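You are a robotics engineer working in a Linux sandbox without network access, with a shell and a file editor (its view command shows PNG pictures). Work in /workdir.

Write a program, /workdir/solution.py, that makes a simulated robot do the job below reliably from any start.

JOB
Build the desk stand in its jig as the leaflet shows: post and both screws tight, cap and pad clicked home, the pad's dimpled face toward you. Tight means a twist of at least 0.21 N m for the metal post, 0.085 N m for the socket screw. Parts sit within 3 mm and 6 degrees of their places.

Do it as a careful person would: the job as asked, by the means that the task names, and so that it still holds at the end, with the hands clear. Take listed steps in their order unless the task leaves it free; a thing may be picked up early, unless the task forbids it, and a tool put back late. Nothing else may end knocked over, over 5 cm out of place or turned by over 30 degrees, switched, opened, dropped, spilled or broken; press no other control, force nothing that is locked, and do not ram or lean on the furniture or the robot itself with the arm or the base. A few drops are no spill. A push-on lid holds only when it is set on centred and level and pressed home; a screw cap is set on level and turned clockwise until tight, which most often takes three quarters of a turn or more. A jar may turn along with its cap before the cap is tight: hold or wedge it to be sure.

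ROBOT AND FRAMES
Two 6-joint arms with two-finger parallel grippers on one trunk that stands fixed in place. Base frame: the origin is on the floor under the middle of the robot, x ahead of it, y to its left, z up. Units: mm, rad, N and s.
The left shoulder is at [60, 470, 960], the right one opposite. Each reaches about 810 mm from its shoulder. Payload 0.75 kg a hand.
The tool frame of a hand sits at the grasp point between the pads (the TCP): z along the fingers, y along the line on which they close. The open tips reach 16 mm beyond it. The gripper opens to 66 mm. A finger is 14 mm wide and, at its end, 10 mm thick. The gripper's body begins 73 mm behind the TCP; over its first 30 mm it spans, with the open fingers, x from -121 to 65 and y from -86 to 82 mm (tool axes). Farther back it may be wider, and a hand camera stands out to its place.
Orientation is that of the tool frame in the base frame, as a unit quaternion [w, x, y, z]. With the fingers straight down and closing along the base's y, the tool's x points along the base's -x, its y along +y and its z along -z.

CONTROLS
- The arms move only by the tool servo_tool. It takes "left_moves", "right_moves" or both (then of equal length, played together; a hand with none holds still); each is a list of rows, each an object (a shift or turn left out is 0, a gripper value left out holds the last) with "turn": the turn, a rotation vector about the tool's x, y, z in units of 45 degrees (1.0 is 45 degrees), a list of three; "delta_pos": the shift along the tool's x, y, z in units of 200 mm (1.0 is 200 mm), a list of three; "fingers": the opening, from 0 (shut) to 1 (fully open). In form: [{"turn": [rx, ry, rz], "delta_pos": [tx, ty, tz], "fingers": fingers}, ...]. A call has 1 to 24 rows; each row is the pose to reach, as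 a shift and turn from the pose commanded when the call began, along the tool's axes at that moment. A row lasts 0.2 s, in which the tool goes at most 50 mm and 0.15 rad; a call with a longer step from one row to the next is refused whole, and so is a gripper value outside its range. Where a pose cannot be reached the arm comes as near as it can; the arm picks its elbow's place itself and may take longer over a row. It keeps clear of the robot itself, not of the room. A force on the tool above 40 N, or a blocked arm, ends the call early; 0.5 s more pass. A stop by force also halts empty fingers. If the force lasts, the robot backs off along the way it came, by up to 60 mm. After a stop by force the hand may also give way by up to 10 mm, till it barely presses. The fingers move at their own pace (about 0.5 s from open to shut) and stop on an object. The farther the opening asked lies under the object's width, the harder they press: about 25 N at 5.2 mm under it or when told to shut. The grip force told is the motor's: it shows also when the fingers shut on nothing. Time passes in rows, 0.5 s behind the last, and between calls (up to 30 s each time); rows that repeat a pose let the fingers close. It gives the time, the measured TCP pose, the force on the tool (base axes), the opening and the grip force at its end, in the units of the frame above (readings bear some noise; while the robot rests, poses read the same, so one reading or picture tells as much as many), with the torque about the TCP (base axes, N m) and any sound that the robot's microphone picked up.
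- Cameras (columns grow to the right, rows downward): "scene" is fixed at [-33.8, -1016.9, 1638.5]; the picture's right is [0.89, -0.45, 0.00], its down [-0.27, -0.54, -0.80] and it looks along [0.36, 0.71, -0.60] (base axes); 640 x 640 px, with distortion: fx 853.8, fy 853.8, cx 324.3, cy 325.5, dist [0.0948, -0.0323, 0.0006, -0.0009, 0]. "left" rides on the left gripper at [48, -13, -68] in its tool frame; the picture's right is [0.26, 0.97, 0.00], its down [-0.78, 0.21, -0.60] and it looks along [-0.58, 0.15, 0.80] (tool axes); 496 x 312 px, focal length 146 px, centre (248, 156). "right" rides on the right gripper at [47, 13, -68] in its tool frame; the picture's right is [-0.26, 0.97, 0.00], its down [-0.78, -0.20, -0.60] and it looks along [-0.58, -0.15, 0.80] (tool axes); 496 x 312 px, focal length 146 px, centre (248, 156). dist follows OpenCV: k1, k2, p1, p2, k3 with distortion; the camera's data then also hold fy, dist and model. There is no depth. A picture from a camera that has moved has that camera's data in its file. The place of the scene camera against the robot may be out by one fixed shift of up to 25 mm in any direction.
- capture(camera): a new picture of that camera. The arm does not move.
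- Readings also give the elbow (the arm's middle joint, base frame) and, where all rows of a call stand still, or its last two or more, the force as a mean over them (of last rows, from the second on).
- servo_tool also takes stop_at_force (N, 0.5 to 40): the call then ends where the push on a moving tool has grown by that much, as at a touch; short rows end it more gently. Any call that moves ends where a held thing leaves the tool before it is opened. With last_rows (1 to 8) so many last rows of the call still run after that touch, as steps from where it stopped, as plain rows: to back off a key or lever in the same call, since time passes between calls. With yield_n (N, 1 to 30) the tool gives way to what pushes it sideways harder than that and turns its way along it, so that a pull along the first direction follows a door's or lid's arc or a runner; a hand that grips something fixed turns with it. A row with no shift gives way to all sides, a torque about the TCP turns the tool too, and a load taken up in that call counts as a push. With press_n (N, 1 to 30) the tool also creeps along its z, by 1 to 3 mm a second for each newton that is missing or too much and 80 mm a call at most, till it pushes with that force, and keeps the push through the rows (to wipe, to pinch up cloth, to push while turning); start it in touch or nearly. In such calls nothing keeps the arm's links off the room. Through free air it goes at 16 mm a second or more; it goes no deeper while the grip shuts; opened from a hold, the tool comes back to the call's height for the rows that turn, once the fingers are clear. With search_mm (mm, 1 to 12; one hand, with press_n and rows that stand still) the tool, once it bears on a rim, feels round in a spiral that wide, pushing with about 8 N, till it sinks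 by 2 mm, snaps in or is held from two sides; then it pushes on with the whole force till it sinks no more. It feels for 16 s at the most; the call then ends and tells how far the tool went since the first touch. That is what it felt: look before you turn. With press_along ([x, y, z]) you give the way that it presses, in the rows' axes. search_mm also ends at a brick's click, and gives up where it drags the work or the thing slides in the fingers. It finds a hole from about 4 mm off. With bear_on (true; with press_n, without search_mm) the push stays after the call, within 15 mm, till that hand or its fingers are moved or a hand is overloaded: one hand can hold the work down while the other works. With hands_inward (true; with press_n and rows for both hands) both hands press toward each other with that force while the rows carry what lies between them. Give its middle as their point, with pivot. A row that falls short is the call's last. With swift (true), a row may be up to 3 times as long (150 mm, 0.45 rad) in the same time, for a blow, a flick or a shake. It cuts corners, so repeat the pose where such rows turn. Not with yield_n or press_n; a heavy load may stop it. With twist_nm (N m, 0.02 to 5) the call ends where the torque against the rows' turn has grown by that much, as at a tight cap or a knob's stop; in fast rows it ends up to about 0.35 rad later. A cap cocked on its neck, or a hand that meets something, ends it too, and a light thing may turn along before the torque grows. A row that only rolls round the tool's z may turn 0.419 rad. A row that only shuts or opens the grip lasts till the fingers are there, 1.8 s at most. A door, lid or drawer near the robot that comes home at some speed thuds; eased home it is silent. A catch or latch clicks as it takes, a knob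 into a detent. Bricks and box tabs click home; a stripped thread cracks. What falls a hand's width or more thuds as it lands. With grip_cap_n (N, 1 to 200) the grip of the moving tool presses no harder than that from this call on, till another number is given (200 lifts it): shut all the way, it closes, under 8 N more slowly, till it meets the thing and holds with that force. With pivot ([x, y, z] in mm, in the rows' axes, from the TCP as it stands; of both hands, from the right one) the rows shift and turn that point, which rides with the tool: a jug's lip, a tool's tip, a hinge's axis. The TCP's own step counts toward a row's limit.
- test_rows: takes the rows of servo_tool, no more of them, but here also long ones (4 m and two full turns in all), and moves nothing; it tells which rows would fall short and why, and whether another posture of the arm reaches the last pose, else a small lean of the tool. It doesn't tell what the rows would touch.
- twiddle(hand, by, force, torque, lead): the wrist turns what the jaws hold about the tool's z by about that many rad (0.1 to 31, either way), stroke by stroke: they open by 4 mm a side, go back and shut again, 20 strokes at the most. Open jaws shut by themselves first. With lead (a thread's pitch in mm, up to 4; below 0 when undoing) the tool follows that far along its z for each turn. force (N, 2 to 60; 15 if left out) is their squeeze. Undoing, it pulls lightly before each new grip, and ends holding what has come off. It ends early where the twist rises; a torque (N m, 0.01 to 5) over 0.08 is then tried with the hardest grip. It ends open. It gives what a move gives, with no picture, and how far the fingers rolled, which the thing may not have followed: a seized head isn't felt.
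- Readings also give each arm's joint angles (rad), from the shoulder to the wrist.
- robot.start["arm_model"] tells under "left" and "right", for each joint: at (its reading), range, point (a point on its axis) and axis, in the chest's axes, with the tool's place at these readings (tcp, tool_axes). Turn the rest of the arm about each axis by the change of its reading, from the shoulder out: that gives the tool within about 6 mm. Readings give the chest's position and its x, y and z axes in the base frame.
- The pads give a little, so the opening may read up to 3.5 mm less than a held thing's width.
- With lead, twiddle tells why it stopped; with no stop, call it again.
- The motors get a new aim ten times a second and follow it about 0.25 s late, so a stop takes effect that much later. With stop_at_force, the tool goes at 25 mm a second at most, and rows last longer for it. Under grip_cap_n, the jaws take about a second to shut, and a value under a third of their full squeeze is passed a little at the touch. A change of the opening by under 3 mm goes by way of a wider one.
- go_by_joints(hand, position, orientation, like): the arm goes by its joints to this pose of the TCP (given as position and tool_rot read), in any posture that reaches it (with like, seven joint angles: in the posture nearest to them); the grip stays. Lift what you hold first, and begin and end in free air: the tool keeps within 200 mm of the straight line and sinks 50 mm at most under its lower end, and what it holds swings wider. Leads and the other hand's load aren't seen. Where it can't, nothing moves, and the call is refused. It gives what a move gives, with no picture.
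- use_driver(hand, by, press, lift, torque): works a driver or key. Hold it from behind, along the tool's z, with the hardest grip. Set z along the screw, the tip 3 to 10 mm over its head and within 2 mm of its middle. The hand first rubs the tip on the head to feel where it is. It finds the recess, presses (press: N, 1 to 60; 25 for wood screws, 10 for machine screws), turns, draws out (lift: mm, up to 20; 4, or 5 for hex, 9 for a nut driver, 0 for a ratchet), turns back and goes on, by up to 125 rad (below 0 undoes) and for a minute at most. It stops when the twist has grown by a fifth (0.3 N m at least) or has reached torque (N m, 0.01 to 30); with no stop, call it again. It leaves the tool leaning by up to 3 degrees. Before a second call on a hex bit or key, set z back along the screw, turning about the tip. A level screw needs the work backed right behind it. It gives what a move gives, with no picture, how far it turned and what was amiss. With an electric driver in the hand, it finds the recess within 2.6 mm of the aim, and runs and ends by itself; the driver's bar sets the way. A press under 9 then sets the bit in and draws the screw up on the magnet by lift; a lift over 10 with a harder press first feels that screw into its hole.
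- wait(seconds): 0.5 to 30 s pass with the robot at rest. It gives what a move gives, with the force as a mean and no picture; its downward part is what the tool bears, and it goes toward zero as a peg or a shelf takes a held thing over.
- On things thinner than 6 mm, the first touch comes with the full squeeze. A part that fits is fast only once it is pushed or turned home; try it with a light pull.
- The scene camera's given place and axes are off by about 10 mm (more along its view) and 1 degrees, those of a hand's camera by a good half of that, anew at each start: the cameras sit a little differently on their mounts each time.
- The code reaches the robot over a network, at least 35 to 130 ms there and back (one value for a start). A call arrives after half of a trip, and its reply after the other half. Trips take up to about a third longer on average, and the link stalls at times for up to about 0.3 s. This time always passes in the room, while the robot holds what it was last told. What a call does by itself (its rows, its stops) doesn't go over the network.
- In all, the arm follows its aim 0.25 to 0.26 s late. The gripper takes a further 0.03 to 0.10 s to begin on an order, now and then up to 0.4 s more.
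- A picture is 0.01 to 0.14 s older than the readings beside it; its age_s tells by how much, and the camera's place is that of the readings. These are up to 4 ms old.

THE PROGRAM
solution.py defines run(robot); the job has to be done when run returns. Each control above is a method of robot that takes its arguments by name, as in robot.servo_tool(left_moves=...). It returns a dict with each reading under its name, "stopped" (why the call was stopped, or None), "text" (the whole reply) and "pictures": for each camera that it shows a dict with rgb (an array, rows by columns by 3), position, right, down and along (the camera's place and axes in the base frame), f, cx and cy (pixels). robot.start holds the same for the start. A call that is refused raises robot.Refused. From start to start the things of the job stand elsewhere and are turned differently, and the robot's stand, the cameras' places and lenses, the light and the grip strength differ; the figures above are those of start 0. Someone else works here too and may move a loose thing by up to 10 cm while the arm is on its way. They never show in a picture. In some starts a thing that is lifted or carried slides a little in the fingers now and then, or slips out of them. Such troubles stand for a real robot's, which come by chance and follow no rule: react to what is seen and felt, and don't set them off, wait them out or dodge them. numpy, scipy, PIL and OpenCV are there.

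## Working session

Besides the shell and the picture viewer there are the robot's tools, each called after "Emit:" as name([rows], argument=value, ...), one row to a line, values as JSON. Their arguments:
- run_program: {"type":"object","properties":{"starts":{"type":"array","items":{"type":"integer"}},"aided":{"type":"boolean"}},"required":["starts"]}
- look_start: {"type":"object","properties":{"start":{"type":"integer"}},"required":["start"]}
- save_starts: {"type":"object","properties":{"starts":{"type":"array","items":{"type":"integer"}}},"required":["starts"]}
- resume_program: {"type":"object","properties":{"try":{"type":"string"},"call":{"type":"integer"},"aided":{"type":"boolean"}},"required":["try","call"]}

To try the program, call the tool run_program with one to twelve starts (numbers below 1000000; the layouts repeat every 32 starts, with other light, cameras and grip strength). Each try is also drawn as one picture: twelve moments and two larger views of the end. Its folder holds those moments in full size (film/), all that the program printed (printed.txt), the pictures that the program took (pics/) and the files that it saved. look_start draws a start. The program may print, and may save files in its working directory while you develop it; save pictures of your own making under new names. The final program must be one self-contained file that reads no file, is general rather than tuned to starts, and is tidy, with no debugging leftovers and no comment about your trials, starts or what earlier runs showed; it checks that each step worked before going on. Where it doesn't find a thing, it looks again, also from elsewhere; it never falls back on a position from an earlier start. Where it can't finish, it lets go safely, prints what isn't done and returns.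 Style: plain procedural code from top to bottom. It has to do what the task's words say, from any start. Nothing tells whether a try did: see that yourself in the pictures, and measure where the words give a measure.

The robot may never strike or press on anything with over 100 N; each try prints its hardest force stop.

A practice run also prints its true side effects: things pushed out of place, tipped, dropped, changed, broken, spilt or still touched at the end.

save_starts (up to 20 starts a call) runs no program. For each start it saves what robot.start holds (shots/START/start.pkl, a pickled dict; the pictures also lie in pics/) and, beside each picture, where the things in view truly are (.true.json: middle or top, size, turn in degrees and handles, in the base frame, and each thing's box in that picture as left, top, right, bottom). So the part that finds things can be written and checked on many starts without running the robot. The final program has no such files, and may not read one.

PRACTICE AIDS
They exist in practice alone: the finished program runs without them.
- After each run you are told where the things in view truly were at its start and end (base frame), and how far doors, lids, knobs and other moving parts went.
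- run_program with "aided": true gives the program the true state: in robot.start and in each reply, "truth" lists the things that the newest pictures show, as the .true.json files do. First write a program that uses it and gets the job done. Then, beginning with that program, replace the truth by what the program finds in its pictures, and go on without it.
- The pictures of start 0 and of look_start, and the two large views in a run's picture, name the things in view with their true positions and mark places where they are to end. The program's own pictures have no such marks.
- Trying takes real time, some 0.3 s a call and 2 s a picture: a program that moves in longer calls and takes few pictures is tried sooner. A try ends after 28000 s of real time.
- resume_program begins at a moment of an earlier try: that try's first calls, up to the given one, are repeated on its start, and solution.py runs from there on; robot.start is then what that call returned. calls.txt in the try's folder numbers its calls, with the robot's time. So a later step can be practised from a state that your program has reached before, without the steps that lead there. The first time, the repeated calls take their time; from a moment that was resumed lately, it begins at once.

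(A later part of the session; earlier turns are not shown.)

```bash
cd /workdir; cat src/p1_geometry.py src/p2_filter.py
```

```text
"""Builds the desk stand of the leaflet in its jig.

The hand cameras are matched against edge models of the parts. One Kalman filter holds the
errors of both arms and the pose of every thing, so a held part and its seat are always
known against each other. Lengths are in mm, angles in rad, poses are 4 x 4 matrices.
"""
import functools
import itertools

import cv2
import numpy as np
from scipy.spatial.transform import Rotation

# ---------------------------------------------------------------- poses

DEG = np.pi / 180
UP = np.array([0., 0., 1.])
DOWN = np.diag([-1., 1., -1.])
FREE = 1e4


def frame(R=np.eye(3), p=(0, 0, 0)):
    T = np.eye(4)
    T[:3, :3], T[:3, 3] = R, p
    return T


def rot_y(a):
    c, s = np.cos(a), np.sin(a)
    return np.array([[c, 0, s], [0, 1, 0], [-s, 0, c]])


def rot_z(a):
    c, s = np.cos(a), np.sin(a)
    return np.array([[c, -s, 0], [s, c, 0], [0, 0, 1]])


def at(x=0., y=0., z=0., yaw=0.):
    return frame(rot_z(yaw), (x, y, z))


def yaw_of(T):
    return np.arctan2(T[1, 0], T[0, 0])


def wrap(a):
    return (a + np.pi) % (2 * np.pi) - np.pi


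def invert(T):
    return frame(T[:3, :3].T, -T[:3, 3] @ T[:3, :3])


def apply(T, points):
    return points @ T[:3, :3].T + T[:3, 3]


def from_twist(d):
    return frame(Rotation.from_rotvec(d[3:]).as_matrix(), d[:3])


def to_twist(T):
    return np.r_[T[:3, 3], Rotation.from_matrix(T[:3, :3]).as_rotvec()]


def adjoint(T):
    A = np.zeros((6, 6))
    A[:3, :3] = A[3:, 3:] = T[:3, :3]
    A[:3, 3:] = np.cross(T[:3, 3], T[:3, :3].T).T
    return A


def spread(side, height, lean, turn):
    """Standard deviations of a pose: mm sideways, mm upward, degrees of lean and of turn."""
    return np.array([side, side, height, lean * DEG, lean * DEG, turn * DEG])


# ---------------------------------------------------------------- the robot

HANDS = ('left', 'right')
OTHER = {'left': 'right', 'right': 'left'}
SIDE = {'left': -1, 'right': 1}
SHOULDER = {'left': np.array([60., 470., 960.]), 'right': np.array([60., -470., 960.])}
UPPER_ARM, FOREARM, WRIST = np.array([59.55, 0., 299.95]), 300., 199.8
JOINT_LOW = np.array([-2.9, -1.7, 0.3, -2.9, 0.15, -2.9])
JOINT_HIGH = np.array([2.9, 1.17, 3.0, 2.9, 2.1, 2.9])
OPENING = 66.
MOUNT = {hand: frame(Rotation.from_matrix([[-.2560 * s, -.7750, -.5778], [.9667, -.2053 * s, -.1530 * s],
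                                           [0, -.5977, .8017]]).as_matrix(), (48, 12.9 * s, -67.6))
         for hand, s in SIDE.items()}
# A finger in tool axes, y counted outward from its gripping face: the hulls of its two halves, its clear edges.
FINGER_BLADE = np.array([[7.3, .2, 16.8], [.4, .1, 16.6], [-2.4, .7, 11.6], [9.7, 3.4, 13.9], [18.2, 21.2, -27.4],
                         [-23, 6.3, -46.4], [22, 7.4, -55], [-26, 7, -64], [22, 7, -62]])
FINGER_ROOT = np.array([[18.2, 21.2, -27.4], [20, 31, -36], [22, 41, -48], [22, 45, -60], [22, 7.4, -55], [0, 9, -62]])
FINGER_EDGES = np.array([[[7.3, .25, 16.77], [.43, .15, 16.55], [3, 1, 8]],
                         [[-2.37, .68, 11.63], [-22.96, 6.29, -46.42], [0, 2, 0]],
                         [[9.67, 3.39, 13.85], [18.15, 21.2, -27.43], [10, 4, -15]],
                         [[5.63, 3.61, -13.82], [10.53, 6.2, -39.86], [14, 5, -25]],
                         [[21.98, 7.41, -55.19], [.26, 9.52, -54.76], [10, 8, -62]],
                         [[13.7, 6.67, -45.32], [20.88, 7.58, -53.01], [22, 6, -42]]])


def chain(hand, q):
    """The tool's pose at joint angles q, each joint's axis and a point on it, and the links' directions."""
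    s, shoulder = SIDE[hand], SHOULDER[hand]
    R1 = rot_z(s * q[0]) @ rot_y(q[1])
    R3 = R1 @ rot_y(q[2]) @ rot_z(s * q[3])
    R5 = R3 @ rot_y(q[4]) @ rot_z(s * q[5])
    elbow = shoulder + R1 @ UPPER_ARM
    wrist = elbow + FOREARM * R3[:, 2]
    axes = np.array([s * UP, R1[:, 1], R1[:, 1], s * R3[:, 2], R3[:, 1], s * R5[:, 2]])
    points = np.array([shoulder, shoulder, elbow, wrist, wrist, wrist])
    links = np.array([(elbow - shoulder) / FOREARM, R3[:, 2], R5[:, 2], R5[:, 0]])
    return frame(R5, wrist + WRIST * R5[:, 2]), axes, points, links


def joints_for(hand, T):
    s, R = SIDE[hand], T[:3, :3]
    w = T[:3, 3] - WRIST * R[:, 2] - SHOULDER[hand]
    upper, crook = np.linalg.norm(UPPER_ARM), np.arctan2(UPPER_ARM[0], UPPER_ARM[2])
    bend = np.arccos(np.clip((w @ w - upper ** 2 - FOREARM ** 2) / (2 * upper * FOREARM), -1, 1))
    waist = np.arctan2(w[1], w[0])
    lean = np.arctan2(np.hypot(w[0], w[1]), w[2]) - np.arctan2(FOREARM * np.sin(bend), upper + FOREARM * np.cos(bend))
    M = (rot_z(waist) @ rot_y(lean + bend)).T @ R
    return np.array([s * waist, lean - crook, bend + crook, s * np.arctan2(M[1, 2], M[0, 2]),
                     np.arccos(np.clip(M[2, 2], -1, 1)), s * np.arctan2(M[2, 1], -M[2, 0])])


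def stretch(hand, T):
    return np.linalg.norm(T[:3, 3] - WRIST * T[:3, 2] - SHOULDER[hand])


# ---------------------------------------------------------------- the things

TABLE = 750.
DISC, BLOCK = 0, 1


def disc(x, y, z0, z1, radius, hole=0., rims=2):
    """A round solid. Both of its rims show as edges, or the upper one, or none."""
    return DISC, x, y, z0, z1, radius, hole, 0., rims


def block(x, y, z0, z1, length, width, yaw=0., rims=2):
    return BLOCK, x, y, z0, z1, length / 2, width / 2, yaw * DEG, rims


def tower(x, length, top):
    return [block(x, 0, 8, top, length, 33.6)] + [block(x, y, top, top + 5.5, length, 4.5) for y in (-14.55, 14.55)]


BOARD_POSTS = -107.5 + 43 * np.arange(6)
SHAPES = {
    'jig': [block(68, 0, 0, 8, 263, 122)] + tower(136.5, 28, 142) + tower(175.5, 20, 158.5)
    + [block(48.6 * np.cos(a * DEG), 48.6 * np.sin(a * DEG), 8, 12, 5.5, 24, a) for a in (45, 135, 225, 315)]
    + [block(x, -52.3, 8, 13, 6, 11) for x in (-9.4, 9.4)] + [block(0, -61, 8, 12, 30, 6, rims=0)]
    + [disc(x, y, 8, 12, 5.5, rims=0) for x in (-54, 190) for y in (-52, 52)],
    'tray': [block(0, 0, 0, 6, 165, 70, rims=1)] + [s for x in (-47.5, 47.5) for s in (disc(x, 0, 6, 16, 13), disc(x, 0, 16, 21, 6.5))],
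    'board': [block(0, -1, 0, 6, 250, 60, rims=1)] + [disc(x, 0, 6, 16, 7.5) for x in BOARD_POSTS[:4]]
    + [disc(x, 0, 16, 21, 5.3) for x in BOARD_POSTS[:2]] + [disc(x, 0, 6, 17, 8.2, 3.7) for x in BOARD_POSTS[4:]],
    'rack': [block(0, -35, 0, 6, 180, 125, rims=1), block(-4, -65, 6, 23, 132, 54, rims=0)]
    + [block(x, 0, 6, 48, 12, 30, rims=0) for x in (-33, 33)],
    'foot': [disc(0, 0, 0, 3.5, 45), block(0, -50, 0, 3.5, 12, 14), disc(0, 0, 3.5, 34.5, 7.8), disc(0, 0, 34.5, 52, 3.6)],
    'weight': [disc(0, 0, 0, 6, 28, 8.3)],
    'dome': [disc(0, 0, 0, 4, 45), disc(0, 0, 4, 14, 38, rims=0), disc(0, 0, 14, 24, 26, rims=0),
             disc(0, 0, 24, 33, 19.5, 7.9)],
    'post': [disc(0, 0, 0, 81, 16), disc(0, 0, 81, 111, 10.6)],
    'sleeve': [disc(0, 0, 0, 80, 20, 17.2)],
    'collar': [disc(0, 0, 0, 19, 21, 11.9), block(30, 0, 0, 12, 30, 17.4), disc(50, 0, 0, 12, 12), disc(50, 0, 12, 30.5, 5.1, 3.2)],
    'cap': [disc(0, 0, 0, 11, 19.6), disc(0, 0, 11, 15, 12, rims=0)],
    'nylon': [disc(0, 0, 0, 2, 12, 5.8)],
    'arm': [disc(0, 0, 0, 13.3, 12, 6), block(40, 0, 0, 13.3, 66, 17.5), block(80.3, 0, 0, 13.3, 17.4, 24), disc(89, 0, 0, 13.3, 12),
            disc(89, 0, 13.3, 32, 5.1, 3.2)],
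    'cup': [disc(0, 0, 0, 5.4, 11, 3.2)],
    'screw': [disc(0, 0, 0, 12, 3), disc(0, 0, 12, 18, 4.8, 2.7)],
    'holder': [disc(0, 0, 0, 13.3, 12, 6), block(15, 0, 0, 13.3, 14, 17.5), block(34, 0, 0, 3, 24, 24), block(34, 0, 3, 32, 24, 17.5)],
    'pad': [block(0, 0, 19, 123, 86, 8), block(0, 0, 0, 19, 12, 4)],
}
# The leaning leaflet and the wall behind it, from the leaflet's lower edge.
BACKDROP = [block(0, 100 + 16 * k, -5, 30 * (k + 1), 426, 200) for k in range(9)] + [block(0, 245, -5, 600, 1600, 100)]
PLATFORM = [block(0, 0, 0, 880, 344, 2000)]
FORKS = {'arm': np.array([136.5, 0, 141.5]), 'holder': np.array([175.5, 0, 157.5])}
FIXTURES = ('jig', 'tray', 'board', 'rack')
SCREWS, CLICKED = ('screw1', 'screw2'), ('cap', 'pad')
ROUND = ('weight', 'dome', 'post', 'sleeve', 'cap', 'nylon', 'cup', 'screw')
SMALL, STURDY = ('nylon', 'cup', 'screw'), ('foot', 'weight', 'dome', 'post', 'sleeve', 'collar', 'cap')
ASKEW = 5 * DEG
# How the parts lie that can fall over, with their middle over the origin.
LYING = {'post': frame(rot_y(90 * DEG), (-55.5, 0, 16)), 'sleeve': frame(rot_y(90 * DEG), (-40, 0, 20)),
         'screw': frame(rot_y(78 * DEG), (-8.8, 0, 2.5))}


def kind_of(name):
    return name.rstrip('12')


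def is_lying(T):
    return bool(T[2, 2] < .7)


def edge_points(solids, eye, step):
    """Points and directions along the edges that the solids show to an eye."""
    points, ways, owners = [], [], []

    def line(a, b, owner):
        a, b = np.array(a, float), np.array(b, float)
        length = np.linalg.norm(b - a)
        n = int(length / step + .5)
        if n:
            points.append(a + np.outer((np.arange(n) + .5) / n, b - a))
            ways.append(np.tile((b - a) / length, (n, 1)))
            owners.append(np.full(n, owner))

    for owner, (form, x, y, z0, z1, a, b, yaw, rims) in enumerate(solids):
        levels = (z1, z0)[:rims]
        if rims and form == DISC:
            for r in (a, b) if b else (a,):
                t = np.linspace(0, 2 * np.pi, max(12, int(2 * np.pi * r / step)), endpoint=False)
                for z in levels:
                    points.append(np.c_[x + r * np.cos(t), y + r * np.sin(t), np.full(len(t), z)])
                    ways.append(np.c_[-np.sin(t), np.cos(t), 0 * t])
                    owners.append(np.full(len(t), owner))
            away = np.hypot(eye[0] - x, eye[1] - y)
            for s in (-1, 1) if away > 1.05 * a else ():
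                t = np.arctan2(eye[1] - y, eye[0] - x) + s * np.arccos(a / away)
                foot = x + a * np.cos(t), y + a * np.sin(t)
                line((*foot, z0), (*foot, z1), owner)
        elif rims:
            corners = np.array([[a, b], [-a, b], [-a, -b], [a, -b]]) @ rot_z(yaw)[:2, :2].T + [x, y]
            for i in range(4):
                line((*corners[i], z0), (*corners[i], z1), owner)
                for z in levels:
                    line((*corners[i], z), (*corners[i - 1], z), owner)
    points, ways, owners = np.vstack(points), np.vstack(ways), np.concatenate(owners)
    tops = np.array([s[4] for s in solids])[owners]
    keep = np.ones(len(points), bool)
    for k, solid in enumerate(solids):
        keep &= (owners == k) | (tops > solid[4] + .3) | (clearance([solid], points) > .05)
    return points[keep], ways[keep]


def outline_of(solids, step=4.):
    """Points along all rims of the solids."""
    return edge_points([solid[:8] + (2,) for solid in solids], FREE * UP, step)[0]


def clearance(solids, points):
    """How far each point lies outside the solids (below zero: inside)."""
    nearest = np.full(points.shape[:-1], FREE)
    for form, x, y, z0, z1, a, b, yaw, _ in solids:
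        p = points[..., :2] - [x, y]
        if form == DISC:
            r = np.hypot(p[..., 0], p[..., 1])
            side = np.maximum(r - a, b - r) if b else r - a
        else:
            side = (abs(p @ rot_z(yaw)[:2, :2]) - [a, b]).max(-1)
        nearest = np.minimum(nearest, np.maximum(side, np.maximum(z0 - points[..., 2], points[..., 2] - z1)))
    return nearest


def hidden(solids, points, eye, grow):
    """Which points the solids, grown a little, hide from an eye."""
    out = np.zeros(len(points), bool)
    sight = eye - points + 1e-9
    for form, x, y, z0, z1, a, b, yaw, _ in solids:
        u, v = (z0 - grow - points[:, 2]) / sight[:, 2], (z1 + grow - points[:, 2]) / sight[:, 2]
        enter, leave = np.maximum(np.minimum(u, v), 0), np.minimum(np.maximum(u, v), 1)
        p, d = points[:, :2] - [x, y], sight[:, :2]
        if form == DISC:
            dd, pd = (d * d).sum(1), (p * d).sum(1)
            half = np.sqrt(np.maximum(pd * pd - dd * ((p * p).sum(1) - (a + grow) ** 2), 0))
            enter, leave = np.maximum(enter, (-pd - half) / dd), np.minimum(leave, (half - pd) / dd)
            hit = leave > enter
            if b:
                hit &= np.maximum(np.hypot(*(p + d * enter[:, None]).T), np.hypot(*(p + d * leave[:, None]).T)) > b - grow
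        else:
            R, size = rot_z(yaw)[:2, :2], np.array([a, b]) + grow
            u, v = (-size - p @ R) / (d @ R), (size - p @ R) / (d @ R)
            hit = np.minimum(leave, np.maximum(u, v).min(1)) > np.maximum(enter, np.minimum(u, v).max(1))
        out |= hit
    return out


def extent(solids):
    """The middle and the radius of a ball round the solids."""
    ends = np.array([[x + sx * reach, y + sy * reach, z] for form, x, y, z0, z1, a, b, _, _ in solids
                     for reach in [np.hypot(a, b) if form == BLOCK else a]
                     for sx, sy in ((1, 0), (-1, 0), (0, 1), (0, -1)) for z in (z0, z1)])
    middle = (ends.min(0) + ends.max(0)) / 2
    return middle, np.linalg.norm(ends - middle, axis=1).max()


BALL = {kind: extent(solids) for kind, solids in SHAPES.items()}
OUTLINE = {kind: outline_of(solids, max(4., BALL[kind][1] / 12)) for kind, solids in SHAPES.items()}


def middle_of(name, pose):
    return apply(pose, BALL[kind_of(name)][0])


def top_of(name, pose):
    return apply(pose, OUTLINE[kind_of(name)])[:, 2].max()


def levelled(name, pose):
    """The pose nearest to a given one in which a part stands or lies level."""
    if not is_lying(pose) or kind_of(name) not in LYING:
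        return at(*pose[:3, 3], yaw_of(pose))
    lie = LYING[kind_of(name)]
    level = at(yaw=np.arctan2(pose[1, 2], pose[0, 2])) @ lie
    return at(*middle_of(name, pose) - middle_of(name, level)) @ level


def lean_of(name, pose):
    return np.arccos(min(1, pose[:3, 2] @ levelled(name, pose)[:3, 2]))


# ---------------------------------------------------------------- what is known, and how well

NAMES = ('jig', 'tray', 'board', 'rack', 'foot', 'weight1', 'weight2', 'dome', 'post', 'sleeve', 'collar', 'cap',
         'nylon1', 'nylon2', 'arm', 'cup1', 'cup2', 'screw1', 'screw2', 'holder', 'pad')
# The errors of an arm: joint offsets, play in the joints, sag (joint, link that loads it), the camera's seat.
SAG = ((1, 0), (1, 1), (1, 2), (2, 1), (2, 2), (3, 2), (4, 2), (3, 3), (4, 3), (5, 3))
PLAY, DRIFT = .17 * DEG, .1 * DEG
ARM_SPREAD = np.r_[np.array([1.2, 1.2, 1.2, 2, 2, 2]) * DEG, [PLAY] * 6,
                   np.array([.6, .7, .4, .6, .5, 1.2, 1.2, .4, .4, .4]) * DEG, spread(5, 6.5, .5, .5)]
ARM_SIZE = len(ARM_SPREAD)
SLOT = {hand: i * ARM_SIZE + np.arange(ARM_SIZE) for i, hand in enumerate(HANDS)}
SLOT.update({name: 2 * ARM_SIZE + 6 * i + np.arange(6) for i, name in enumerate(NAMES)})
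SIZE = 2 * ARM_SIZE + 6 * len(NAMES)

READING = spread(.07, .07, .05, .05)

state = {}
things = {}


def begin(robot):
    things.clear()
    state.clear()
    state.update(robot=robot, random=np.random.default_rng(0), built=[], done=[], command=dict.fromkeys(HANDS), mount={},
                 sounds='', lost={}, dropped=None, dragged=False, trim={hand: np.zeros(3) for hand in HANDS},
                 errors={hand: np.zeros(ARM_SIZE) for hand in HANDS}, joints={hand: np.zeros(6) for hand in HANDS},
                 cov=np.diag(np.r_[ARM_SPREAD, ARM_SPREAD, np.zeros(6 * len(NAMES))] ** 2))
    take_reply(robot.start)
    for hand in HANDS:
        tool = camera_reading(robot.start['pictures'][hand]) @ invert(MOUNT[hand])
        state['mount'][hand] = frame(p=-apply(invert(tool), np.array(robot.start[hand + '_position']))) @ MOUNT[hand]


def camera_reading(picture):
    axes = np.array([picture['right'], picture['down'], picture['along']]).T
    return frame(Rotation.from_matrix(axes).as_matrix(), picture['position'])


def joints_at(hand, T, rough, deviation):
    """Joint angles that agree best with a pose reading and with rough angles."""
    q = rough
    for _ in range(2):
        F, axes, points, _ = chain(hand, q)
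        J = np.c_[np.cross(axes, T[:3, 3] - points), axes].T / READING[:, None]
        miss = np.r_[T[:3, 3] - F[:3, 3], Rotation.from_matrix(T[:3, :3] @ F[:3, :3].T).as_rotvec()] / READING
        q = q + np.linalg.solve(J.T @ J + np.eye(6) / deviation ** 2, J.T @ miss + (rough - q) / deviation ** 2)
    return q


def take_reply(reply):
    state['reply'] = reply
    for hand in HANDS:
        T = frame(Rotation.from_quat(np.roll(reply[hand + '_tool_rot'], -1)).as_matrix(), reply[hand + '_position'])
        set_joints(hand, joints_at(hand, T, np.delete(reply[hand + '_joint angles'], 2), .04 * DEG))
    return reply


def gap_of(hand):
    return state['reply'][hand + '_finger_gap']


def set_joints(hand, q):
    """Notes new joint readings. The play of each joint that moved is unknown again, and its offset drifts."""
    moved = abs(q - state['joints'][hand])
    kept = np.exp(-.25 * (moved / PLAY) ** 2)
    offsets, slots, cov = SLOT[hand][:6], SLOT[hand][6:12], state['cov']
    cov[offsets, offsets] += DRIFT ** 2 * np.minimum(moved + moved.mean(), 1)
    cov[slots] *= kept[:, None]
    cov[:, slots] *= kept
    cov[slots, slots] += PLAY ** 2 * (1 - kept ** 2)
    state['errors'][hand][6:12] *= kept
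    state['joints'][hand] = q


def error_basis(hand, q):
    _, axes, _, links = chain(hand, q)
    moments = axes @ np.cross(UP, links).T
    basis = np.c_[np.eye(6), np.eye(6), np.zeros((6, len(SAG)))]
    for k, (joint, link) in enumerate(SAG):
        basis[joint, 12 + k] = moments[joint, link]
    return basis


def locate(name):
    """The true pose of a hand, a thing or the room (None), and how it hangs on the filter's state."""
    J = np.zeros((6, SIZE))
    if name is None:
        return np.eye(4), J
    if name in HANDS:
        q = state['joints'][name]
        basis = error_basis(name, q)
        T, axes, points, _ = chain(name, q + basis @ state['errors'][name][:-6])
        J[:, SLOT[name][:-6]] = np.c_[np.cross(points, axes), axes].T @ basis
        return T, J
    T, J = locate(things[name]['on'])
    T = T @ things[name]['pose']
    J[:, SLOT[name]] = adjoint(T)
    return T, J


def pose_of(name):
    return pose_of(things[name]['on']) @ things[name]['pose'] if name in things else locate(name)[0]


def camera_seat(hand):
    d = state['errors'][hand][-6:]
    return frame(from_twist(d)[:3, :3] @ MOUNT[hand][:3, :3], MOUNT[hand][:3, 3] + d[:3])


def locate_camera(hand):
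    T, J = locate(hand)
    seat = camera_seat(hand)
    J[:, SLOT[hand][-6:]] = adjoint(T @ frame(p=seat[:3, 3]))
    return T @ seat, J


def correct(J, information, twist):
    """Kalman step for a measured twist that hangs on the state by J."""
    PJ = state['cov'] @ J.T
    gain = PJ @ np.linalg.solve(np.eye(6) + information @ J @ PJ, information)
    change, cov = gain @ twist, state['cov'] - gain @ PJ.T
    state['cov'] = (cov + cov.T) / 2
    for hand in HANDS:
        state['errors'][hand] += change[SLOT[hand]]
    for name, thing in things.items():
        thing['pose'] = thing['pose'] @ from_twist(change[SLOT[name]])


def loosen(name, deviations, axes=np.eye(4)):
    """Adds doubt to a thing's pose, given in axes that are placed in the thing's own frame."""
    A = adjoint(axes)
    state['cov'][np.ix_(SLOT[name], SLOT[name])] += A @ np.diag(deviations ** 2) @ A.T


def shift_doubt(name, pose, side, turn, height=.1):
    """The covariance of a loose thing that may have shifted and turned on the ground."""
    A = adjoint(frame(pose[:3, :3].T, BALL[kind_of(name)][0]))
    return A @ np.diag(spread(side, height, height, turn * (is_lying(pose) or kind_of(name) not in ROUND)) ** 2) @ A.T


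def loosen_on_ground(name, side, turn, height=.1):
    state['cov'][np.ix_(SLOT[name], SLOT[name])] += shift_doubt(name, pose_of(name), side, turn, height)


def put(name, on, pose, deviations):
    """Starts a thing afresh at a pose on another one."""
    things[name] = {'on': on, 'pose': pose}
    state['cov'][SLOT[name]] = 0
    state['cov'][:, SLOT[name]] = 0
    loosen(name, deviations)


def put_loose(name, pose, height=.1):
    put(name, None, pose, np.zeros(6))
    loosen_on_ground(name, 3, 6, height)


def hand_over(name, on):
    """From now on the thing rides on another one, or on a hand, or on the room."""
    (T, J), (base, base_J) = locate(name), locate(on)
    A = np.eye(SIZE)
    A[SLOT[name]] = adjoint(invert(T)) @ (J - base_J)
    state['cov'] = A @ state['cov'] @ A.T
    things[name] = {'on': on, 'pose': invert(base) @ T}


def pin(name, spot, base, place, deviations):
    """Tells the filter that a spot of a thing lies at a place of its base, within the deviations."""
    (T, J), (B, base_J) = locate(name), locate(base)
    T, B = T @ spot, B @ place
    correct(adjoint(invert(B)) @ (J - base_J), np.diag(deviations ** -2.), -to_twist(invert(B) @ T))
```

```bash
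cd /workdir; cat src/p3_sight.py
```

```text
# ---------------------------------------------------------------- seeing

ANY_WAY = np.arange(0, 360, 7.5) * DEG
RINGS = {'nylon': (8.8, 2, True), 'dome': (23, 24, False)}


def project(view, points):
    """Pixels of points given in the camera's frame."""
    return view['f'] * points[..., :2] / np.maximum(points[..., 2:], 1) + view['centre']


def sample(image, pixels, way=cv2.INTER_LINEAR):
    pixels = pixels.astype(np.float32)
    return cv2.remap(image, pixels[..., 0], pixels[..., 1], way, borderMode=cv2.BORDER_REPLICATE)


def finger_points(points, side, gap):
    return (points + [0, gap / 2, 0]) * [1, side, 1]


def view_from(hand, picture):
    """A picture made ready for matching: its gradients, its thin edges and the pixels free of the fingers."""
    view = {'hand': hand, 'rgb': picture['rgb'], 'gap': gap_of(hand), 'f': picture['f'],
            'centre': np.array([picture['cx'], picture['cy']]) - .5,
            'joints': joints_at(hand, camera_reading(picture) @ invert(state['mount'][hand]), state['joints'][hand], .07 * DEG)}
    smooth = cv2.GaussianBlur(255 * (picture['rgb'].astype(np.float32) / 255) ** .8, (0, 0), .7)
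    gx, gy = cv2.Sobel(smooth, -1, 1, 0) / 8, cv2.Sobel(smooth, -1, 0, 1) / 8
    view['gradient'] = [(100 * g).astype(np.int16) for g in (gx, gy)]
    double = np.dstack([(gx * gx - gy * gy).mean(2), 2 * (gx * gy).mean(2)])
    strength, angle = np.hypot(double[..., 0], double[..., 1]) ** .5, np.arctan2(double[..., 1], double[..., 0]) / 2
    grid, step = np.dstack(np.mgrid[:angle.shape[0], :angle.shape[1]][::-1]), np.dstack([np.cos(angle), np.sin(angle)])
    ridge = (strength > 2) & (strength >= sample(strength, grid + step)) & (strength >= sample(strength, grid - step))
    covered = np.zeros(angle.shape, np.uint8)
    for side in (-1, 1):
        for half in (FINGER_BLADE, FINGER_ROOT):
            hull = project(view, apply(invert(camera_seat(hand)), finger_points(half, side, view['gap'])))
            cv2.fillConvexPoly(covered, cv2.convexHull(hull.round().astype(np.int32)), 1)
    view['free'] = cv2.dilate(covered, np.ones((5, 5))) == 0
    view['edges'] = (double * (view['free'] * ridge / (strength * (strength + 8) + 1e-6))[..., None]).astype(np.float32)
    return view


def snapshot(hand):
    view = view_from(hand, state['robot'].capture(camera=hand)['pictures'][hand])
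    set_joints(hand, view['joints'])
    return view


def finger_outline(view, seat):
    """Pixels along the clear edges of the open fingers, their outward normals, and which are the long ones."""
    pixels, normals, long = [], [], []
    for side in (-1, 1):
        near = side == SIDE[view['hand']]
        for k, edge in enumerate(FINGER_EDGES):
            if near and k == 3:
                continue
            a, b, inner = apply(invert(seat), finger_points(edge, side, view['gap']))
            share = (.25 if near else .6) if k == 4 else 1
            line = project(view, a + np.outer(np.linspace(0, share, 16 if k else 4), b - a))
            normal = (line[-1] - line[0])[::-1] * [-1, 1] / np.linalg.norm(line[-1] - line[0])
            pixels.append(line)
            normals += [normal * np.sign(normal @ (line[0] - project(view, inner)))] * len(line)
            long += [k < 3] * len(line)
    return np.vstack(pixels), np.array(normals), np.array(long)


def seat_camera(view):
    """Finds how the camera sits on its hand from the outline of the fingers."""
    hand = view['hand']
    grey = cv2.GaussianBlur(view['rgb'].astype(np.float32).mean(2), (0, 0), .6)
    flat = cv2.GaussianBlur(np.clip(grey, 30, 90), (0, 0), 2)
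    place = frame(p=MOUNT[hand][:3, 3])

    def outline(d):
        return finger_outline(view, place @ from_twist(d) @ invert(place) @ MOUNT[hand])

    def contrast(d):
        pixels, normals, long = outline(d)
        return (sample(flat, (pixels + 4 * normals)[None, long]) - sample(flat, (pixels - 4 * normals)[None, long])).mean()

    d = np.zeros(6)
    for step, n in ((4, 3), (2, 1), (1, 1)):
        d = max((d + np.r_[shift * step, 0, 0, 0] for shift in np.mgrid[-n:n + 1, -n:n + 1, -n:n + 1].reshape(3, -1).T), key=contrast)
    prior = np.diag(ARM_SPREAD[-6:] ** -2.)
    for reach in (7, 5, 4, 3, 3, 2, 2):
        pixels, normals, _ = outline(d)
        steps = np.arange(-reach - 1, reach + 1.01, .25)
        profile = sample(grey, pixels[:, None] + steps[:, None] * normals[:, None])
        rise, steps = profile[:, 4:] - profile[:, :-4], steps[2:-2]
        merit = rise * (sample(grey, pixels[:, None] + (steps[:, None] - 3) * normals[:, None]) < 80)
        best = merit.argmax(1)
        peak = np.maximum(rise - rise[np.arange(len(best)), best, None] / 2, 0) * (abs(steps - steps[best, None]) < 2.1)
        offset = (peak * steps).sum(1) / (peak.sum(1) + 1e-9)
        inside = ((pixels > 5) & (pixels < np.array(grey.shape[::-1]) - 6)).all(1)
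        weight = inside * (merit.max(1) > 12) / (1 + (3 * offset / reach) ** 2) ** 2
        H = np.array([((outline(d + 1e-4 * e)[0] - pixels) * normals).sum(1) / 1e-4 for e in np.eye(6)]).T
        information = H.T @ (H * weight[:, None])
        d = d + np.linalg.solve(information + prior, H.T @ (weight * offset) - prior @ d)
    state['errors'][hand][-6:] = d
    state['cov'][np.ix_(SLOT[hand][-6:], SLOT[hand][-6:])] = (
        np.linalg.inv(information + prior) + np.diag(spread(.3, .4, .1, .1) ** 2))


def visible_edges(view, camera, name, pose, margin=2.):
    """The edge points of a thing that the view shows: points, their directions and their weights."""
    solids, (middle, radius) = SHAPES[kind_of(name)], BALL[kind_of(name)]
    seen = invert(camera) @ pose
    eye = invert(seen)[:3, 3]
    distance = np.linalg.norm(eye - middle)
    step = max(1.2, distance / 75, radius / 40)
    points, ways = edge_points(solids, eye, step)
    ahead = apply(seen, points)
    pixels = project(view, ahead)
    keep = (ahead[:, 2] > 20) & ((pixels > 4) & (pixels < np.array(view['free'].shape[::-1]) - 5)).all(1)
    keep[keep] = view['free'][tuple(pixels[keep].round().astype(int).T[::-1])]
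    keep[keep] = ~hidden(solids, points[keep], eye, -.15)
    for other in things:
        if other != name and keep.any():
            into = invert(pose_of(other)) @ pose
            other_middle, other_radius = BALL[kind_of(other)]
            way = apply(invert(into), other_middle) - eye
            along = np.clip(way @ (middle - eye) / distance ** 2, 0, 1)
            if np.linalg.norm(way - along * (middle - eye)) < other_radius + radius:
                grow = margin if {things[other]['on'], things.get(name, {}).get('on')} & set(HANDS) else -.15
                keep[keep] = ~hidden(SHAPES[kind_of(other)], apply(into, points[keep]), apply(into, eye), grow)
    points, ways = points[keep], ways[keep]
    length = np.linalg.norm(project(view, apply(seen, points + step * ways)) - pixels[keep], axis=1)
    return points, ways, np.minimum(length / 1.8, 1)


def edge_layout(view, seen, points, ways):
    """Pixels and normals of edge points, and how the pixels move with a twist of the thing."""
    ahead = apply(seen, points)
    pixels = project(view, ahead)
    lens = np.zeros((len(points), 2, 3))
    lens[:, 0, 0] = lens[:, 1, 1] = 1
    lens[:, :, 2] = -ahead[:, :2] / ahead[:, 2:]
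    lens = (lens * view['f'] / ahead[:, 2, None, None]) @ seen[:3, :3]
    along = np.einsum('nij,nj->ni', lens, ways)
    normals = along[:, ::-1] * [-1, 1] / (np.linalg.norm(along, axis=1, keepdims=True) + 1e-9)
    return pixels, normals, np.concatenate([lens, np.cross(points[:, None], lens)], axis=2)


def doubled(normals):
    return np.stack([normals[..., 0] ** 2 - normals[..., 1] ** 2, 2 * normals[..., 0] * normals[..., 1]], axis=-1)


def widened(edges, blur):
    edges = cv2.GaussianBlur(edges, (0, 0), blur) * (2.5 * blur)
    return edges / np.maximum(1, np.hypot(edges[..., :1], edges[..., 1:]))


def edge_offsets(view, pixels, normals, width):
    """How far along its normal the nearest fitting edge lies from each pixel, and how clear it is."""
    steps = np.arange(-np.ceil(5 * width + 2), np.ceil(5 * width + 2) + 1) / 2
    gx, gy = (sample(g, pixels[:, None] + steps[:, None] * normals[:, None], cv2.INTER_CUBIC) / 100 for g in view['gradient'])
    nx, ny = normals[:, 0, None, None], normals[:, 1, None, None]
    along, across = np.sqrt(((gx * nx + gy * ny) ** 2).mean(2)), np.sqrt(((gy * nx - gx * ny) ** 2).mean(2))
    middle = along[:, 1:-1]
    peak = (middle > along[:, :-2]) & (middle >= along[:, 2:]) & (across[:, 1:-1] < .6 * middle) & (middle > 2)
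    merit = peak * middle / (middle + 20) * np.exp(-.5 * (steps[1:-1] / (width + .4)) ** 2)
    best, rows = merit.argmax(1), np.arange(len(pixels))
    a, b, c = (along[rows, best + k] for k in range(3))
    return steps[best + 1] + .25 * (a - c) / np.minimum(a - 2 * b + c, -1e-6), peak[rows, best] * b / (b + 8)


def search(view, seen, edges, cov):
    """The twist, within the doubt, that lays the edge points best on the picture's edges."""
    random = state['random']
    points, ways, weights = (e[::len(edges[0]) // 130 + 1] for e in edges)
    pixels, normals, motion = edge_layout(view, seen, points, ways)
    values, vectors = np.linalg.eigh(cov)
    root = vectors * np.sqrt(np.maximum(values, 0))
    effect = np.einsum('ni,nij->nj', normals, motion) @ root * np.sqrt(weights / weights.sum())[:, None]
    _, sizes, basis = np.linalg.svd(effect, full_matrices=False)
    root, sizes = (root @ basis.T)[:, sizes > .5], sizes[sizes > .5]
    if not len(sizes):
        return np.zeros(6)
    count = int(np.clip(30 * np.prod(np.maximum(sizes, 1)), 200, 3000))
    trials = random.normal(0, 1.3, (count, len(sizes)))
    blur = np.clip(sizes[0] / 4, 1.2, 4)
    for _ in range(4):
        moved = pixels + (motion.reshape(-1, 6) @ root @ trials.T).T.reshape(len(trials), -1, 2)
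        fit = (sample(widened(view['edges'], blur), moved) * doubled(normals)).sum(2) @ weights / weights.sum()
        best = trials[np.argsort(.004 * (trials ** 2).sum(1) - fit)[:24]]
        trials = np.vstack([best] + [best + random.normal(0, 1, best.shape) * np.minimum(.7 * blur / sizes, .6) for _ in range(14)])
        blur = max(.9, .65 * blur)
    return root @ best[0]


def contrast_of(view, seen, name):
    """How much a thing's silhouette differs in colour from the ring round it."""
    mask = np.zeros(view['free'].shape, np.uint8)
    for solid in SHAPES[kind_of(name)]:
        cv2.fillConvexPoly(mask, cv2.convexHull(project(view, apply(seen, outline_of([solid]))).round().astype(np.int32)), 1)
    near, far = (cv2.dilate(mask, np.ones((size, size))) > 0 for size in (5, 11))
    inside, ring = view['rgb'][(mask > 0) & view['free']], view['rgb'][far & ~near & view['free']]
    if min(len(inside), len(ring)) < 8:
        return 0.
    usual = np.median(ring, axis=0)
    inside, ring = (np.clip(5 * abs(colours - usual).max(1) / (usual.max() + 40), 0, 1).mean() for colours in (inside, ring))
    return inside - ring


def match(view, camera, name, pose, cov):
    """Fits a thing's edges to a view. Gives the twist to the fit, its information, its support and its size."""
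    edges = visible_edges(view, camera, name, pose)
    if edges[2].sum() < 8:
        return None
    twist = search(view, invert(camera) @ pose, edges, cov)
    points, ways, weights = visible_edges(view, camera, name, pose @ from_twist(twist))
    if weights.sum() < 8:
        return None
    for width in (1.1, .9, .7, .6, .6):
        pixels, normals, motion = edge_layout(view, invert(camera) @ pose @ from_twist(twist), points, ways)
        offsets, clear = edge_offsets(view, pixels, normals, width)
        H = np.einsum('ni,nij->nj', normals, motion)
        weight = weights * clear / (1 + (offsets / (1.3 * width)) ** 2) ** 2
        information, pull = H.T @ (H * weight[:, None]), H.T @ (weight * (offsets + H @ twist))
        twist = cov @ np.linalg.solve(np.eye(6) + 4 * information @ cov, 4 * pull)
    support = (weights * clear * np.exp(-.5 * (offsets / .8) ** 2)).sum() / weights.sum()
    if name in SCREWS and pose[2, 3] < TABLE + 20:
        support += .5 * contrast_of(view, invert(camera) @ pose @ from_twist(twist), name) - .15
    measured = twist + np.linalg.solve(information + np.diag(spread(100, 100, 200, 200) ** -2.), pull - information @ twist)
    return {'twist': measured, 'fit': twist, 'information': information, 'support': support, 'size': weights.sum()}


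def track(view, name, least=.25):
    """Refines a thing's pose, and the arm's errors, by a view. Gives the match, None where it isn't in view."""
    (camera, camera_J), (pose, J) = locate_camera(view['hand']), locate(name)
    middle, radius = BALL[kind_of(name)]
    way = apply(invert(pose), camera[:3, 3]) - middle
    distance = np.linalg.norm(way)
    if distance > 25 * radius or distance > 450 + radius or apply(invert(camera) @ pose, middle)[2] < -radius:
        return None
    J = adjoint(invert(pose)) @ (J - camera_J)
    # What the edge models themselves are good for: little doubt across the line of sight, more along it.
    slack = np.diag(spread(.15 + distance / 600, .15 + distance / 600, 30 / radius, 20 / radius) ** 2)
    slack[:3, :3] += np.outer(way, way) * ((.006 + .3 / (radius + 8)) * (3 if things[name]['on'] in HANDS else 1)) ** 2
    slack = adjoint(frame(p=middle)) @ slack @ adjoint(frame(p=middle)).T
    found = match(view, camera, name, pose, J @ state['cov'] @ J.T + slack)
    if found and found['support'] > least:
        correct(J, np.linalg.solve(np.eye(6) + found['information'] @ slack, found['information']), found['twist'])
    return found


def support_of(view, name, least=.25):
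    found = track(view, name, least) if name in things else None
    return found['support'] if found else 0.


def greys_at(view, name, points):
    """How light a view is at points of a thing; not a number where the fingers or the thing itself hide them."""
    seen = invert(locate_camera(view['hand'])[0]) @ pose_of(name)
    pixels = project(view, apply(seen, points))[None]
    shown = sample(np.pad(view['free'][1:-1, 1:-1], 1).astype(np.float32), pixels)[0] > .9
    shown &= ~hidden(SHAPES[kind_of(name)], points + .5 * UP, invert(seen)[:3, 3], 0)
    return np.where(shown, sample(view['rgb'], pixels)[0].mean(1), np.nan)


def find_tab(view):
    """Turns the foot to where a view shows its tab, dark between lighter flanks."""
    turns = np.arange(-180, 180, 1.) * DEG
    marks = np.array([(x, y, 3.5) for x in (-3, 3, -9.5, 9.5) for y in (-49, -53)])
    greys = greys_at(view, 'foot', np.vstack([apply(at(yaw=turn), marks) for turn in turns])).reshape(len(turns), -1)
    tab, flank = greys[:, :4].max(1), greys[:, 4:].min(1)
    contrast = np.convolve(np.nan_to_num((flank - tab) / (flank + tab + 20)), np.ones(5) / 5, 'same')
    if contrast.max() > .2 and abs(turns[contrast.argmax()]) > 2.5 * DEG:
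        things['foot']['pose'] = things['foot']['pose'] @ at(yaw=turns[contrast.argmax()])
        loosen('foot', spread(0, 0, 0, 1.5))


def has_its_tone(view, name):
    """Whether a ring on a part that could be mistaken for what lies under it shows as light or as dark as it should."""
    if kind_of(name) not in RINGS:
        return True
    radius, height, light = RINGS[kind_of(name)]
    greys = greys_at(view, name, np.array([apply(at(yaw=turn), np.array([radius, 0, height])) for turn in ANY_WAY]))
    right = (greys[np.isfinite(greys)] > .45 * np.percentile(view['rgb'].mean(2)[view['free']], 90)) == light
    return right.sum() > .7 * len(right)


def track_all(view, name):
    """Tracks the fixtures, what is built and one more thing. Gives how well that one shows."""
    for other in (*FIXTURES, *state['built']):
        if other != name:
            support_of(view, other)
    support = support_of(view, name)
    if name == 'foot' and support > .25:
        find_tab(view)
    return support


def look(hand, name):
    return track_all(snapshot(hand), name)
```

```bash
cd /workdir; cat src/p4_motion.py
```

```text
# ---------------------------------------------------------------- moving

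REACH, SHOULDER_STOP = 594., 1.22
LEAN, ROLL = np.eye(6)[[1, 5]]
RUN_UP = np.array([.55, -.6, -.8, 0, 0, 1.2]) * DEG
STIFFNESS = .8
OVER_LOOSE, LOW_CARRY = TABLE + 130, TABLE + 40
PINCH = np.array([3., 0., 10.])
FINGER_POINTS = np.vstack([np.linspace(a, b, 6) for a, b in (
    ((9, 0, 16.5), (22, 7, -55)), ((-2, 0, 16.5), (-23, 6, -46)), ((9, 9, 16.5), (19, 24, -28)), ((-2, 9, 16.5), (-19, 24, -28)),
    ((20, 30, -36), (22, 45, -60)), ((-20, 30, -36), (-22, 45, -60)), ((3, 12, 2), (0, 45, -60)))])
BODY_POINTS = np.array([(x, y, z) for xs, ys, zs in (
    ((-19, 0, 19), np.linspace(-86, 86, 10), (-73, -103)), ((35, 50, 65), (-24, 0, 24), (-62, -80, -98)),
    (np.linspace(-121, -38, 6), (-26, 0, 26), (-82, -130)), ((-36, 36), (-25, 25), range(-235, -110, 20)))
    for x in xs for y in ys for z in zs], float)
ARM_MARGINS = np.r_[np.zeros(2 * len(FINGER_POINTS)), np.full(len(BODY_POINTS), 6), np.full(8, 42)]


def order(control, **arguments):
    """Calls the robot. A part that slips out, or an arm that is stopped, ends the step at hand."""
    reply = getattr(state['robot'], control)(**arguments)
    state['sounds'] += reply.get('heard') or ''
    if reply['stopped']:
        state['command'] = dict.fromkeys(HANDS)
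    if control != 'go_by_joints' or reply['stopped']:
        take_reply(reply)
        for hand in HANDS:
            name = held_by(hand)
            if name and (gap_of(hand) < things[name]['width'] - 5.5 or 'left the tool' in (reply['stopped'] or '')):
                lose(name, True)
                raise RuntimeError('the ' + name + ' slipped out')
    if reply['stopped']:
        raise RuntimeError('an arm was stopped')
    return reply


def lose(name, dropped):
    state['lost'][name], state['dropped'] = pose_of(name), name if dropped else None
    del things[name]


def tool_pose(point, heading, tilt=0.):
    """The tool pinching at a point, its camera looking along a heading, its fingers tilted that way."""
    return frame(rot_z(heading) @ rot_y(-tilt) @ DOWN, point) @ frame(p=-PINCH)


def raised(T, height):
    return frame(T[:3, :3], T[:3, 3] + height * UP)


def within_reach(hand, T, reach=REACH):
    """The pose, drawn toward the shoulder at its own height as far as the arm needs."""
    T = T.copy()
    for _ in range(200):
        if stretch(hand, T) <= reach and joints_for(hand, T)[1] < SHOULDER_STOP:
            break
        inward = (SHOULDER[hand] - T[:3, 3] + WRIST * T[:3, 2])[:2]
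        T[:2, 3] += 2 * inward / np.linalg.norm(inward)
    return T


def readings_for(hand, T):
    """The joint readings at which the tool truly is at T."""
    q = joints_for(hand, T)
    return q - error_basis(hand, q) @ state['errors'][hand][:-6]


def leg(hand, start, end, pace):
    """Poses along a straight line, turning as the joints would, a row apart."""
    q0, q1 = joints_for(hand, start), joints_for(hand, end)
    count = int(1 + max(np.linalg.norm(end[:3, 3] - start[:3, 3]) / pace, abs(q1 - q0).max() / .13))
    return [frame(chain(hand, q0 + s * (q1 - q0))[0][:3, :3], start[:3, 3] + s * (end[:3, 3] - start[:3, 3]))
            for s in np.arange(1, count + 1) / count]


def friction(q):
    """A joint rests at its command plus a lag, give or take a band. Gives both; the shoulder's grow with its load."""
    links = chain('left', q)[3]
    shoulder = .58 * np.hypot(*(links[0] + links[1])[:2])
    return np.array([0, .25 + shoulder, .55, 0, 0, 0]) * DEG, np.array([.15, shoulder, .3, .15, .25, .28]) * DEG


def at_ease(hand):
    """The command that leaves every joint where it is, in the middle of its band."""
    return state['joints'][hand] - friction(state['joints'][hand])[0]


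def swing(hand, *aims):
    """Commands the joints to aims that are close by, and lets them come to rest."""
    for aim in aims:
        T = within_reach(hand, chain(hand, aim)[0], REACH + 6)
        order('go_by_joints', hand=hand, position=T[:3, 3].tolist(), like=list(state['reply'][hand + '_joint angles']),
              orientation=np.roll(Rotation.from_matrix(T[:3, :3]).as_quat(), 1).tolist())
        state['command'][hand] = T
    order('wait', seconds=.5)


def steer(hand, aims, gap=None):
    """Commands the joints through a list of aims."""
    if state['command'][hand] is None:
        swing(hand, at_ease(hand))
    poses = [state['command'][hand]]
    for q in aims:
        T = within_reach(hand, chain(hand, q)[0], REACH + 5)
        start, step = poses[-1], to_twist(invert(poses[-1]) @ T)
        turn = .41 if abs(step[:5]).max() < 1e-7 else .147
        count = int(1 + max(np.linalg.norm(step[:3]) / 49, np.linalg.norm(step[3:]) / turn))
        poses += [start @ from_twist(step * (k + 1) / count) for k in range(count)]
    state['command'][hand] = None
    while len(poses) > 1:
        shifts = [to_twist(invert(poses[0]) @ T) for T in poses[1:25]]
        count = next((k + 1 for k, d in enumerate(shifts) if np.linalg.norm(d[3:]) > 2.7), len(shifts))
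        rows = [{'delta_pos': (d[:3] / 200).tolist(), 'turn': (d[3:] / (45 * DEG)).tolist()} for d in shifts[:count]]
        if gap is not None:
            rows[0]['fingers'] = gap / OPENING
        if 'out of reach' in order('servo_tool', **{hand + '_moves': rows})['text']:
            return swing(hand, at_ease(hand))
        del poses[:count]
    state['command'][hand] = poses[0]


def move(hand, *goals, pace=40., gap=None):
    """Takes the tool through true poses along straight lines, easing into the last."""
    poses = [pose_of(hand)]
    for goal in goals:
        poses += leg(hand, poses[-1], goal, pace)
    path = [readings_for(hand, T) for T in poses]
    path[-1:] = [path[-1] + share * (path[-2] - path[-1]) for share in (.35, .1, 0, 0, 0)]
    aims, edge = [], np.zeros(6)
    for before, q in zip(path, path[1:]):
        lag, band = friction(q)
        edge = np.clip(edge + 8 * (q - before), -band, band)
        aims.append(q - lag + edge)
    steer(hand, aims, gap)
    if np.linalg.norm((pose_of(hand) - within_reach(hand, goals[-1], REACH + 5))[:3, 3]) > 18:
        swing(hand, at_ease(hand))
        raise RuntimeError('the ' + hand + ' arm fell short')


def joint_effects(hand, point):
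    """How a point that rides on the hand shifts and turns with each joint."""
    _, axes, points, _ = chain(hand, state['joints'][hand])
    return np.c_[np.cross(axes, point - points), axes].T


def miss_of(hand, goal, spot):
    return apply(goal, spot) - apply(pose_of(hand), spot)


def is_at(hand, goal, spot, side, height):
    miss = miss_of(hand, goal, spot)
    return np.hypot(*miss[:2]) < side and abs(miss[2]) < height and np.trace(goal[:3, :3].T @ pose_of(hand)[:3, :3]) > 2.9993


def settle(hand, goal, spot, side, height, tries, play=0):
    """Brings a spot on the tool to where the goal has it.

    Single joints stick and jump, but the same short run-up of all joints ends alike each time.
    So the run-up is repeated, its aim trimmed by the last miss. It also leaves the same play in the joints.
    """
    J = joint_effects(hand, apply(pose_of(hand), spot))
    away = RUN_UP.copy()
    away[3:5] = np.clip(-np.linalg.lstsq(J[:2, 3:5], J[:2] @ RUN_UP, rcond=.01)[0], -3 * DEG, 3 * DEG)
    for attempt in range(tries):
        if is_at(hand, goal, spot, side, height):
            break
        q = readings_for(hand, at(*state['trim'][hand]) @ goal)
        lag, band = friction(q)
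        edge = np.sign(away) * band
        swing(hand, q - lag + away + edge, q - lag - edge)
        state['errors'][hand][6:12] = play
        miss = miss_of(hand, goal, spot)
        state['trim'][hand] = np.clip(state['trim'][hand] + miss * (.85 if abs(miss).max() > 1 else .55), -5, 5)


def sink(hand, depth):
    """Lowers the shoulder's command by some mm; where the hand is held up, each mm presses with about 0.8 N. Gives the way gone."""
    tip = apply(pose_of(hand), PINCH)
    shoulder = joints_for(hand, state['command'][hand])[1] - depth / joint_effects(hand, tip)[2, 1]
    swing(hand, at_ease(hand) * (1 - LEAN) + shoulder * LEAN)
    return tip[2] - apply(pose_of(hand), PINCH)[2]


def glide(hand, goal):
    """Goes on to a pose a little farther down, where a part that is held fits closely."""
    q = readings_for(hand, at(*state['trim'][hand]) @ goal)
    lag, band = friction(q)
    edge = np.clip(4 * (q - state['joints'][hand]) / DEG, -1, 1)
    swing(hand, q - lag + band * edge, q - lag + band * np.maximum(edge, 2 * LEAN - 1))


def relax(hand):
    steer(hand, [at_ease(hand)])


def set_gap(hand, gap, force=200):
    order('servo_tool', grip_cap_n=force, **{hand + '_moves': [{'fingers': gap / OPENING}] * 2})


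def held_by(hand):
    return next((name for name, thing in things.items() if thing['on'] == hand), None)


def arm_points(hand, T, gap):
    """Points on the fingers, the gripper and the forearm."""
    elbow, wrist = chain(hand, joints_for(hand, T))[2][2:4]
    fingers = [finger_points(FINGER_POINTS, side, gap) for side in (-1, 1)]
    return np.vstack([apply(T, np.vstack(fingers + [BODY_POINTS])), np.linspace(wrist, elbow, 8)])


def room_round(points, but=()):
    """How far points stay from the known things and from the robot's platform."""
    room = clearance(PLATFORM, points)
    if 'leaflet' in state:
        local = apply(invert(state['leaflet']), points)
        room[local[..., 1] > -40] = clearance(BACKDROP, local[local[..., 1] > -40])
    for name in things:
        if name not in but:
            local, (middle, radius) = apply(invert(pose_of(name)), points), BALL[kind_of(name)]
            near = np.linalg.norm(local - middle, axis=-1) < radius + 60
            room[near] = np.minimum(room[near], clearance(SHAPES[kind_of(name)], local[near]))
    return room


def arm_room(hand, poses, gap, but=()):
    """For each pose, the room that is left between the arm and the things or the table."""
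    points = np.array([arm_points(hand, T, gap) for T in poses])
    room = np.minimum(room_round(points, but), points[..., 2] - TABLE + 4)
    return (room - ARM_MARGINS).min(1)


def joints_allow(hand, T):
    q = joints_for(hand, T)
    return stretch(hand, T) <= REACH and (q > JOINT_LOW).all() and (q < JOINT_HIGH).all()


def travel(hand, goal, gap=None):
    """Goes up, across as low as is clear of everything, and down to the goal. A load is carried low and slowly."""
    start, load = pose_of(hand), held_by(hand)
    hanging = np.array([[0., 0., 17.]])
    if load:
        hanging = np.vstack([hanging, apply(things[load]['pose'], OUTLINE[kind_of(load)])])
    lowest = [apply(T, hanging)[:, 2].min() for T in (start, goal)]
    far = np.linalg.norm(goal[:2, 3] - start[:2, 3]) > 40 or np.trace(goal[:3, :3].T @ start[:3, :3]) < 2.9
    for level in np.arange(min(lowest) if not far else LOW_CARRY if load else OVER_LOOSE, 1100, 15):
        over = [within_reach(hand, raised(T, max(0, level - low)), max(584, stretch(hand, T))) for T, low in zip((start, goal), lowest)]
        path, margin = over[:1] + leg(hand, *over, 20), far * (6 if level >= OVER_LOOSE else 14)
        if (arm_room(hand, path, max(gap or 0, gap_of(hand)), [load]).min() > margin
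                and room_round(np.array([apply(T, hanging) for T in path]), [load]).min() > margin + 7):
            break
    move(hand, *over, goal, pace=25 if load else 40, gap=gap)


def park(hand):
    place = tool_pose((270, -SIDE[hand] * 470, 1040), 0)
    if np.linalg.norm(pose_of(hand)[:3, 3] - place[:3, 3]) > 60:
        travel(hand, place)
```

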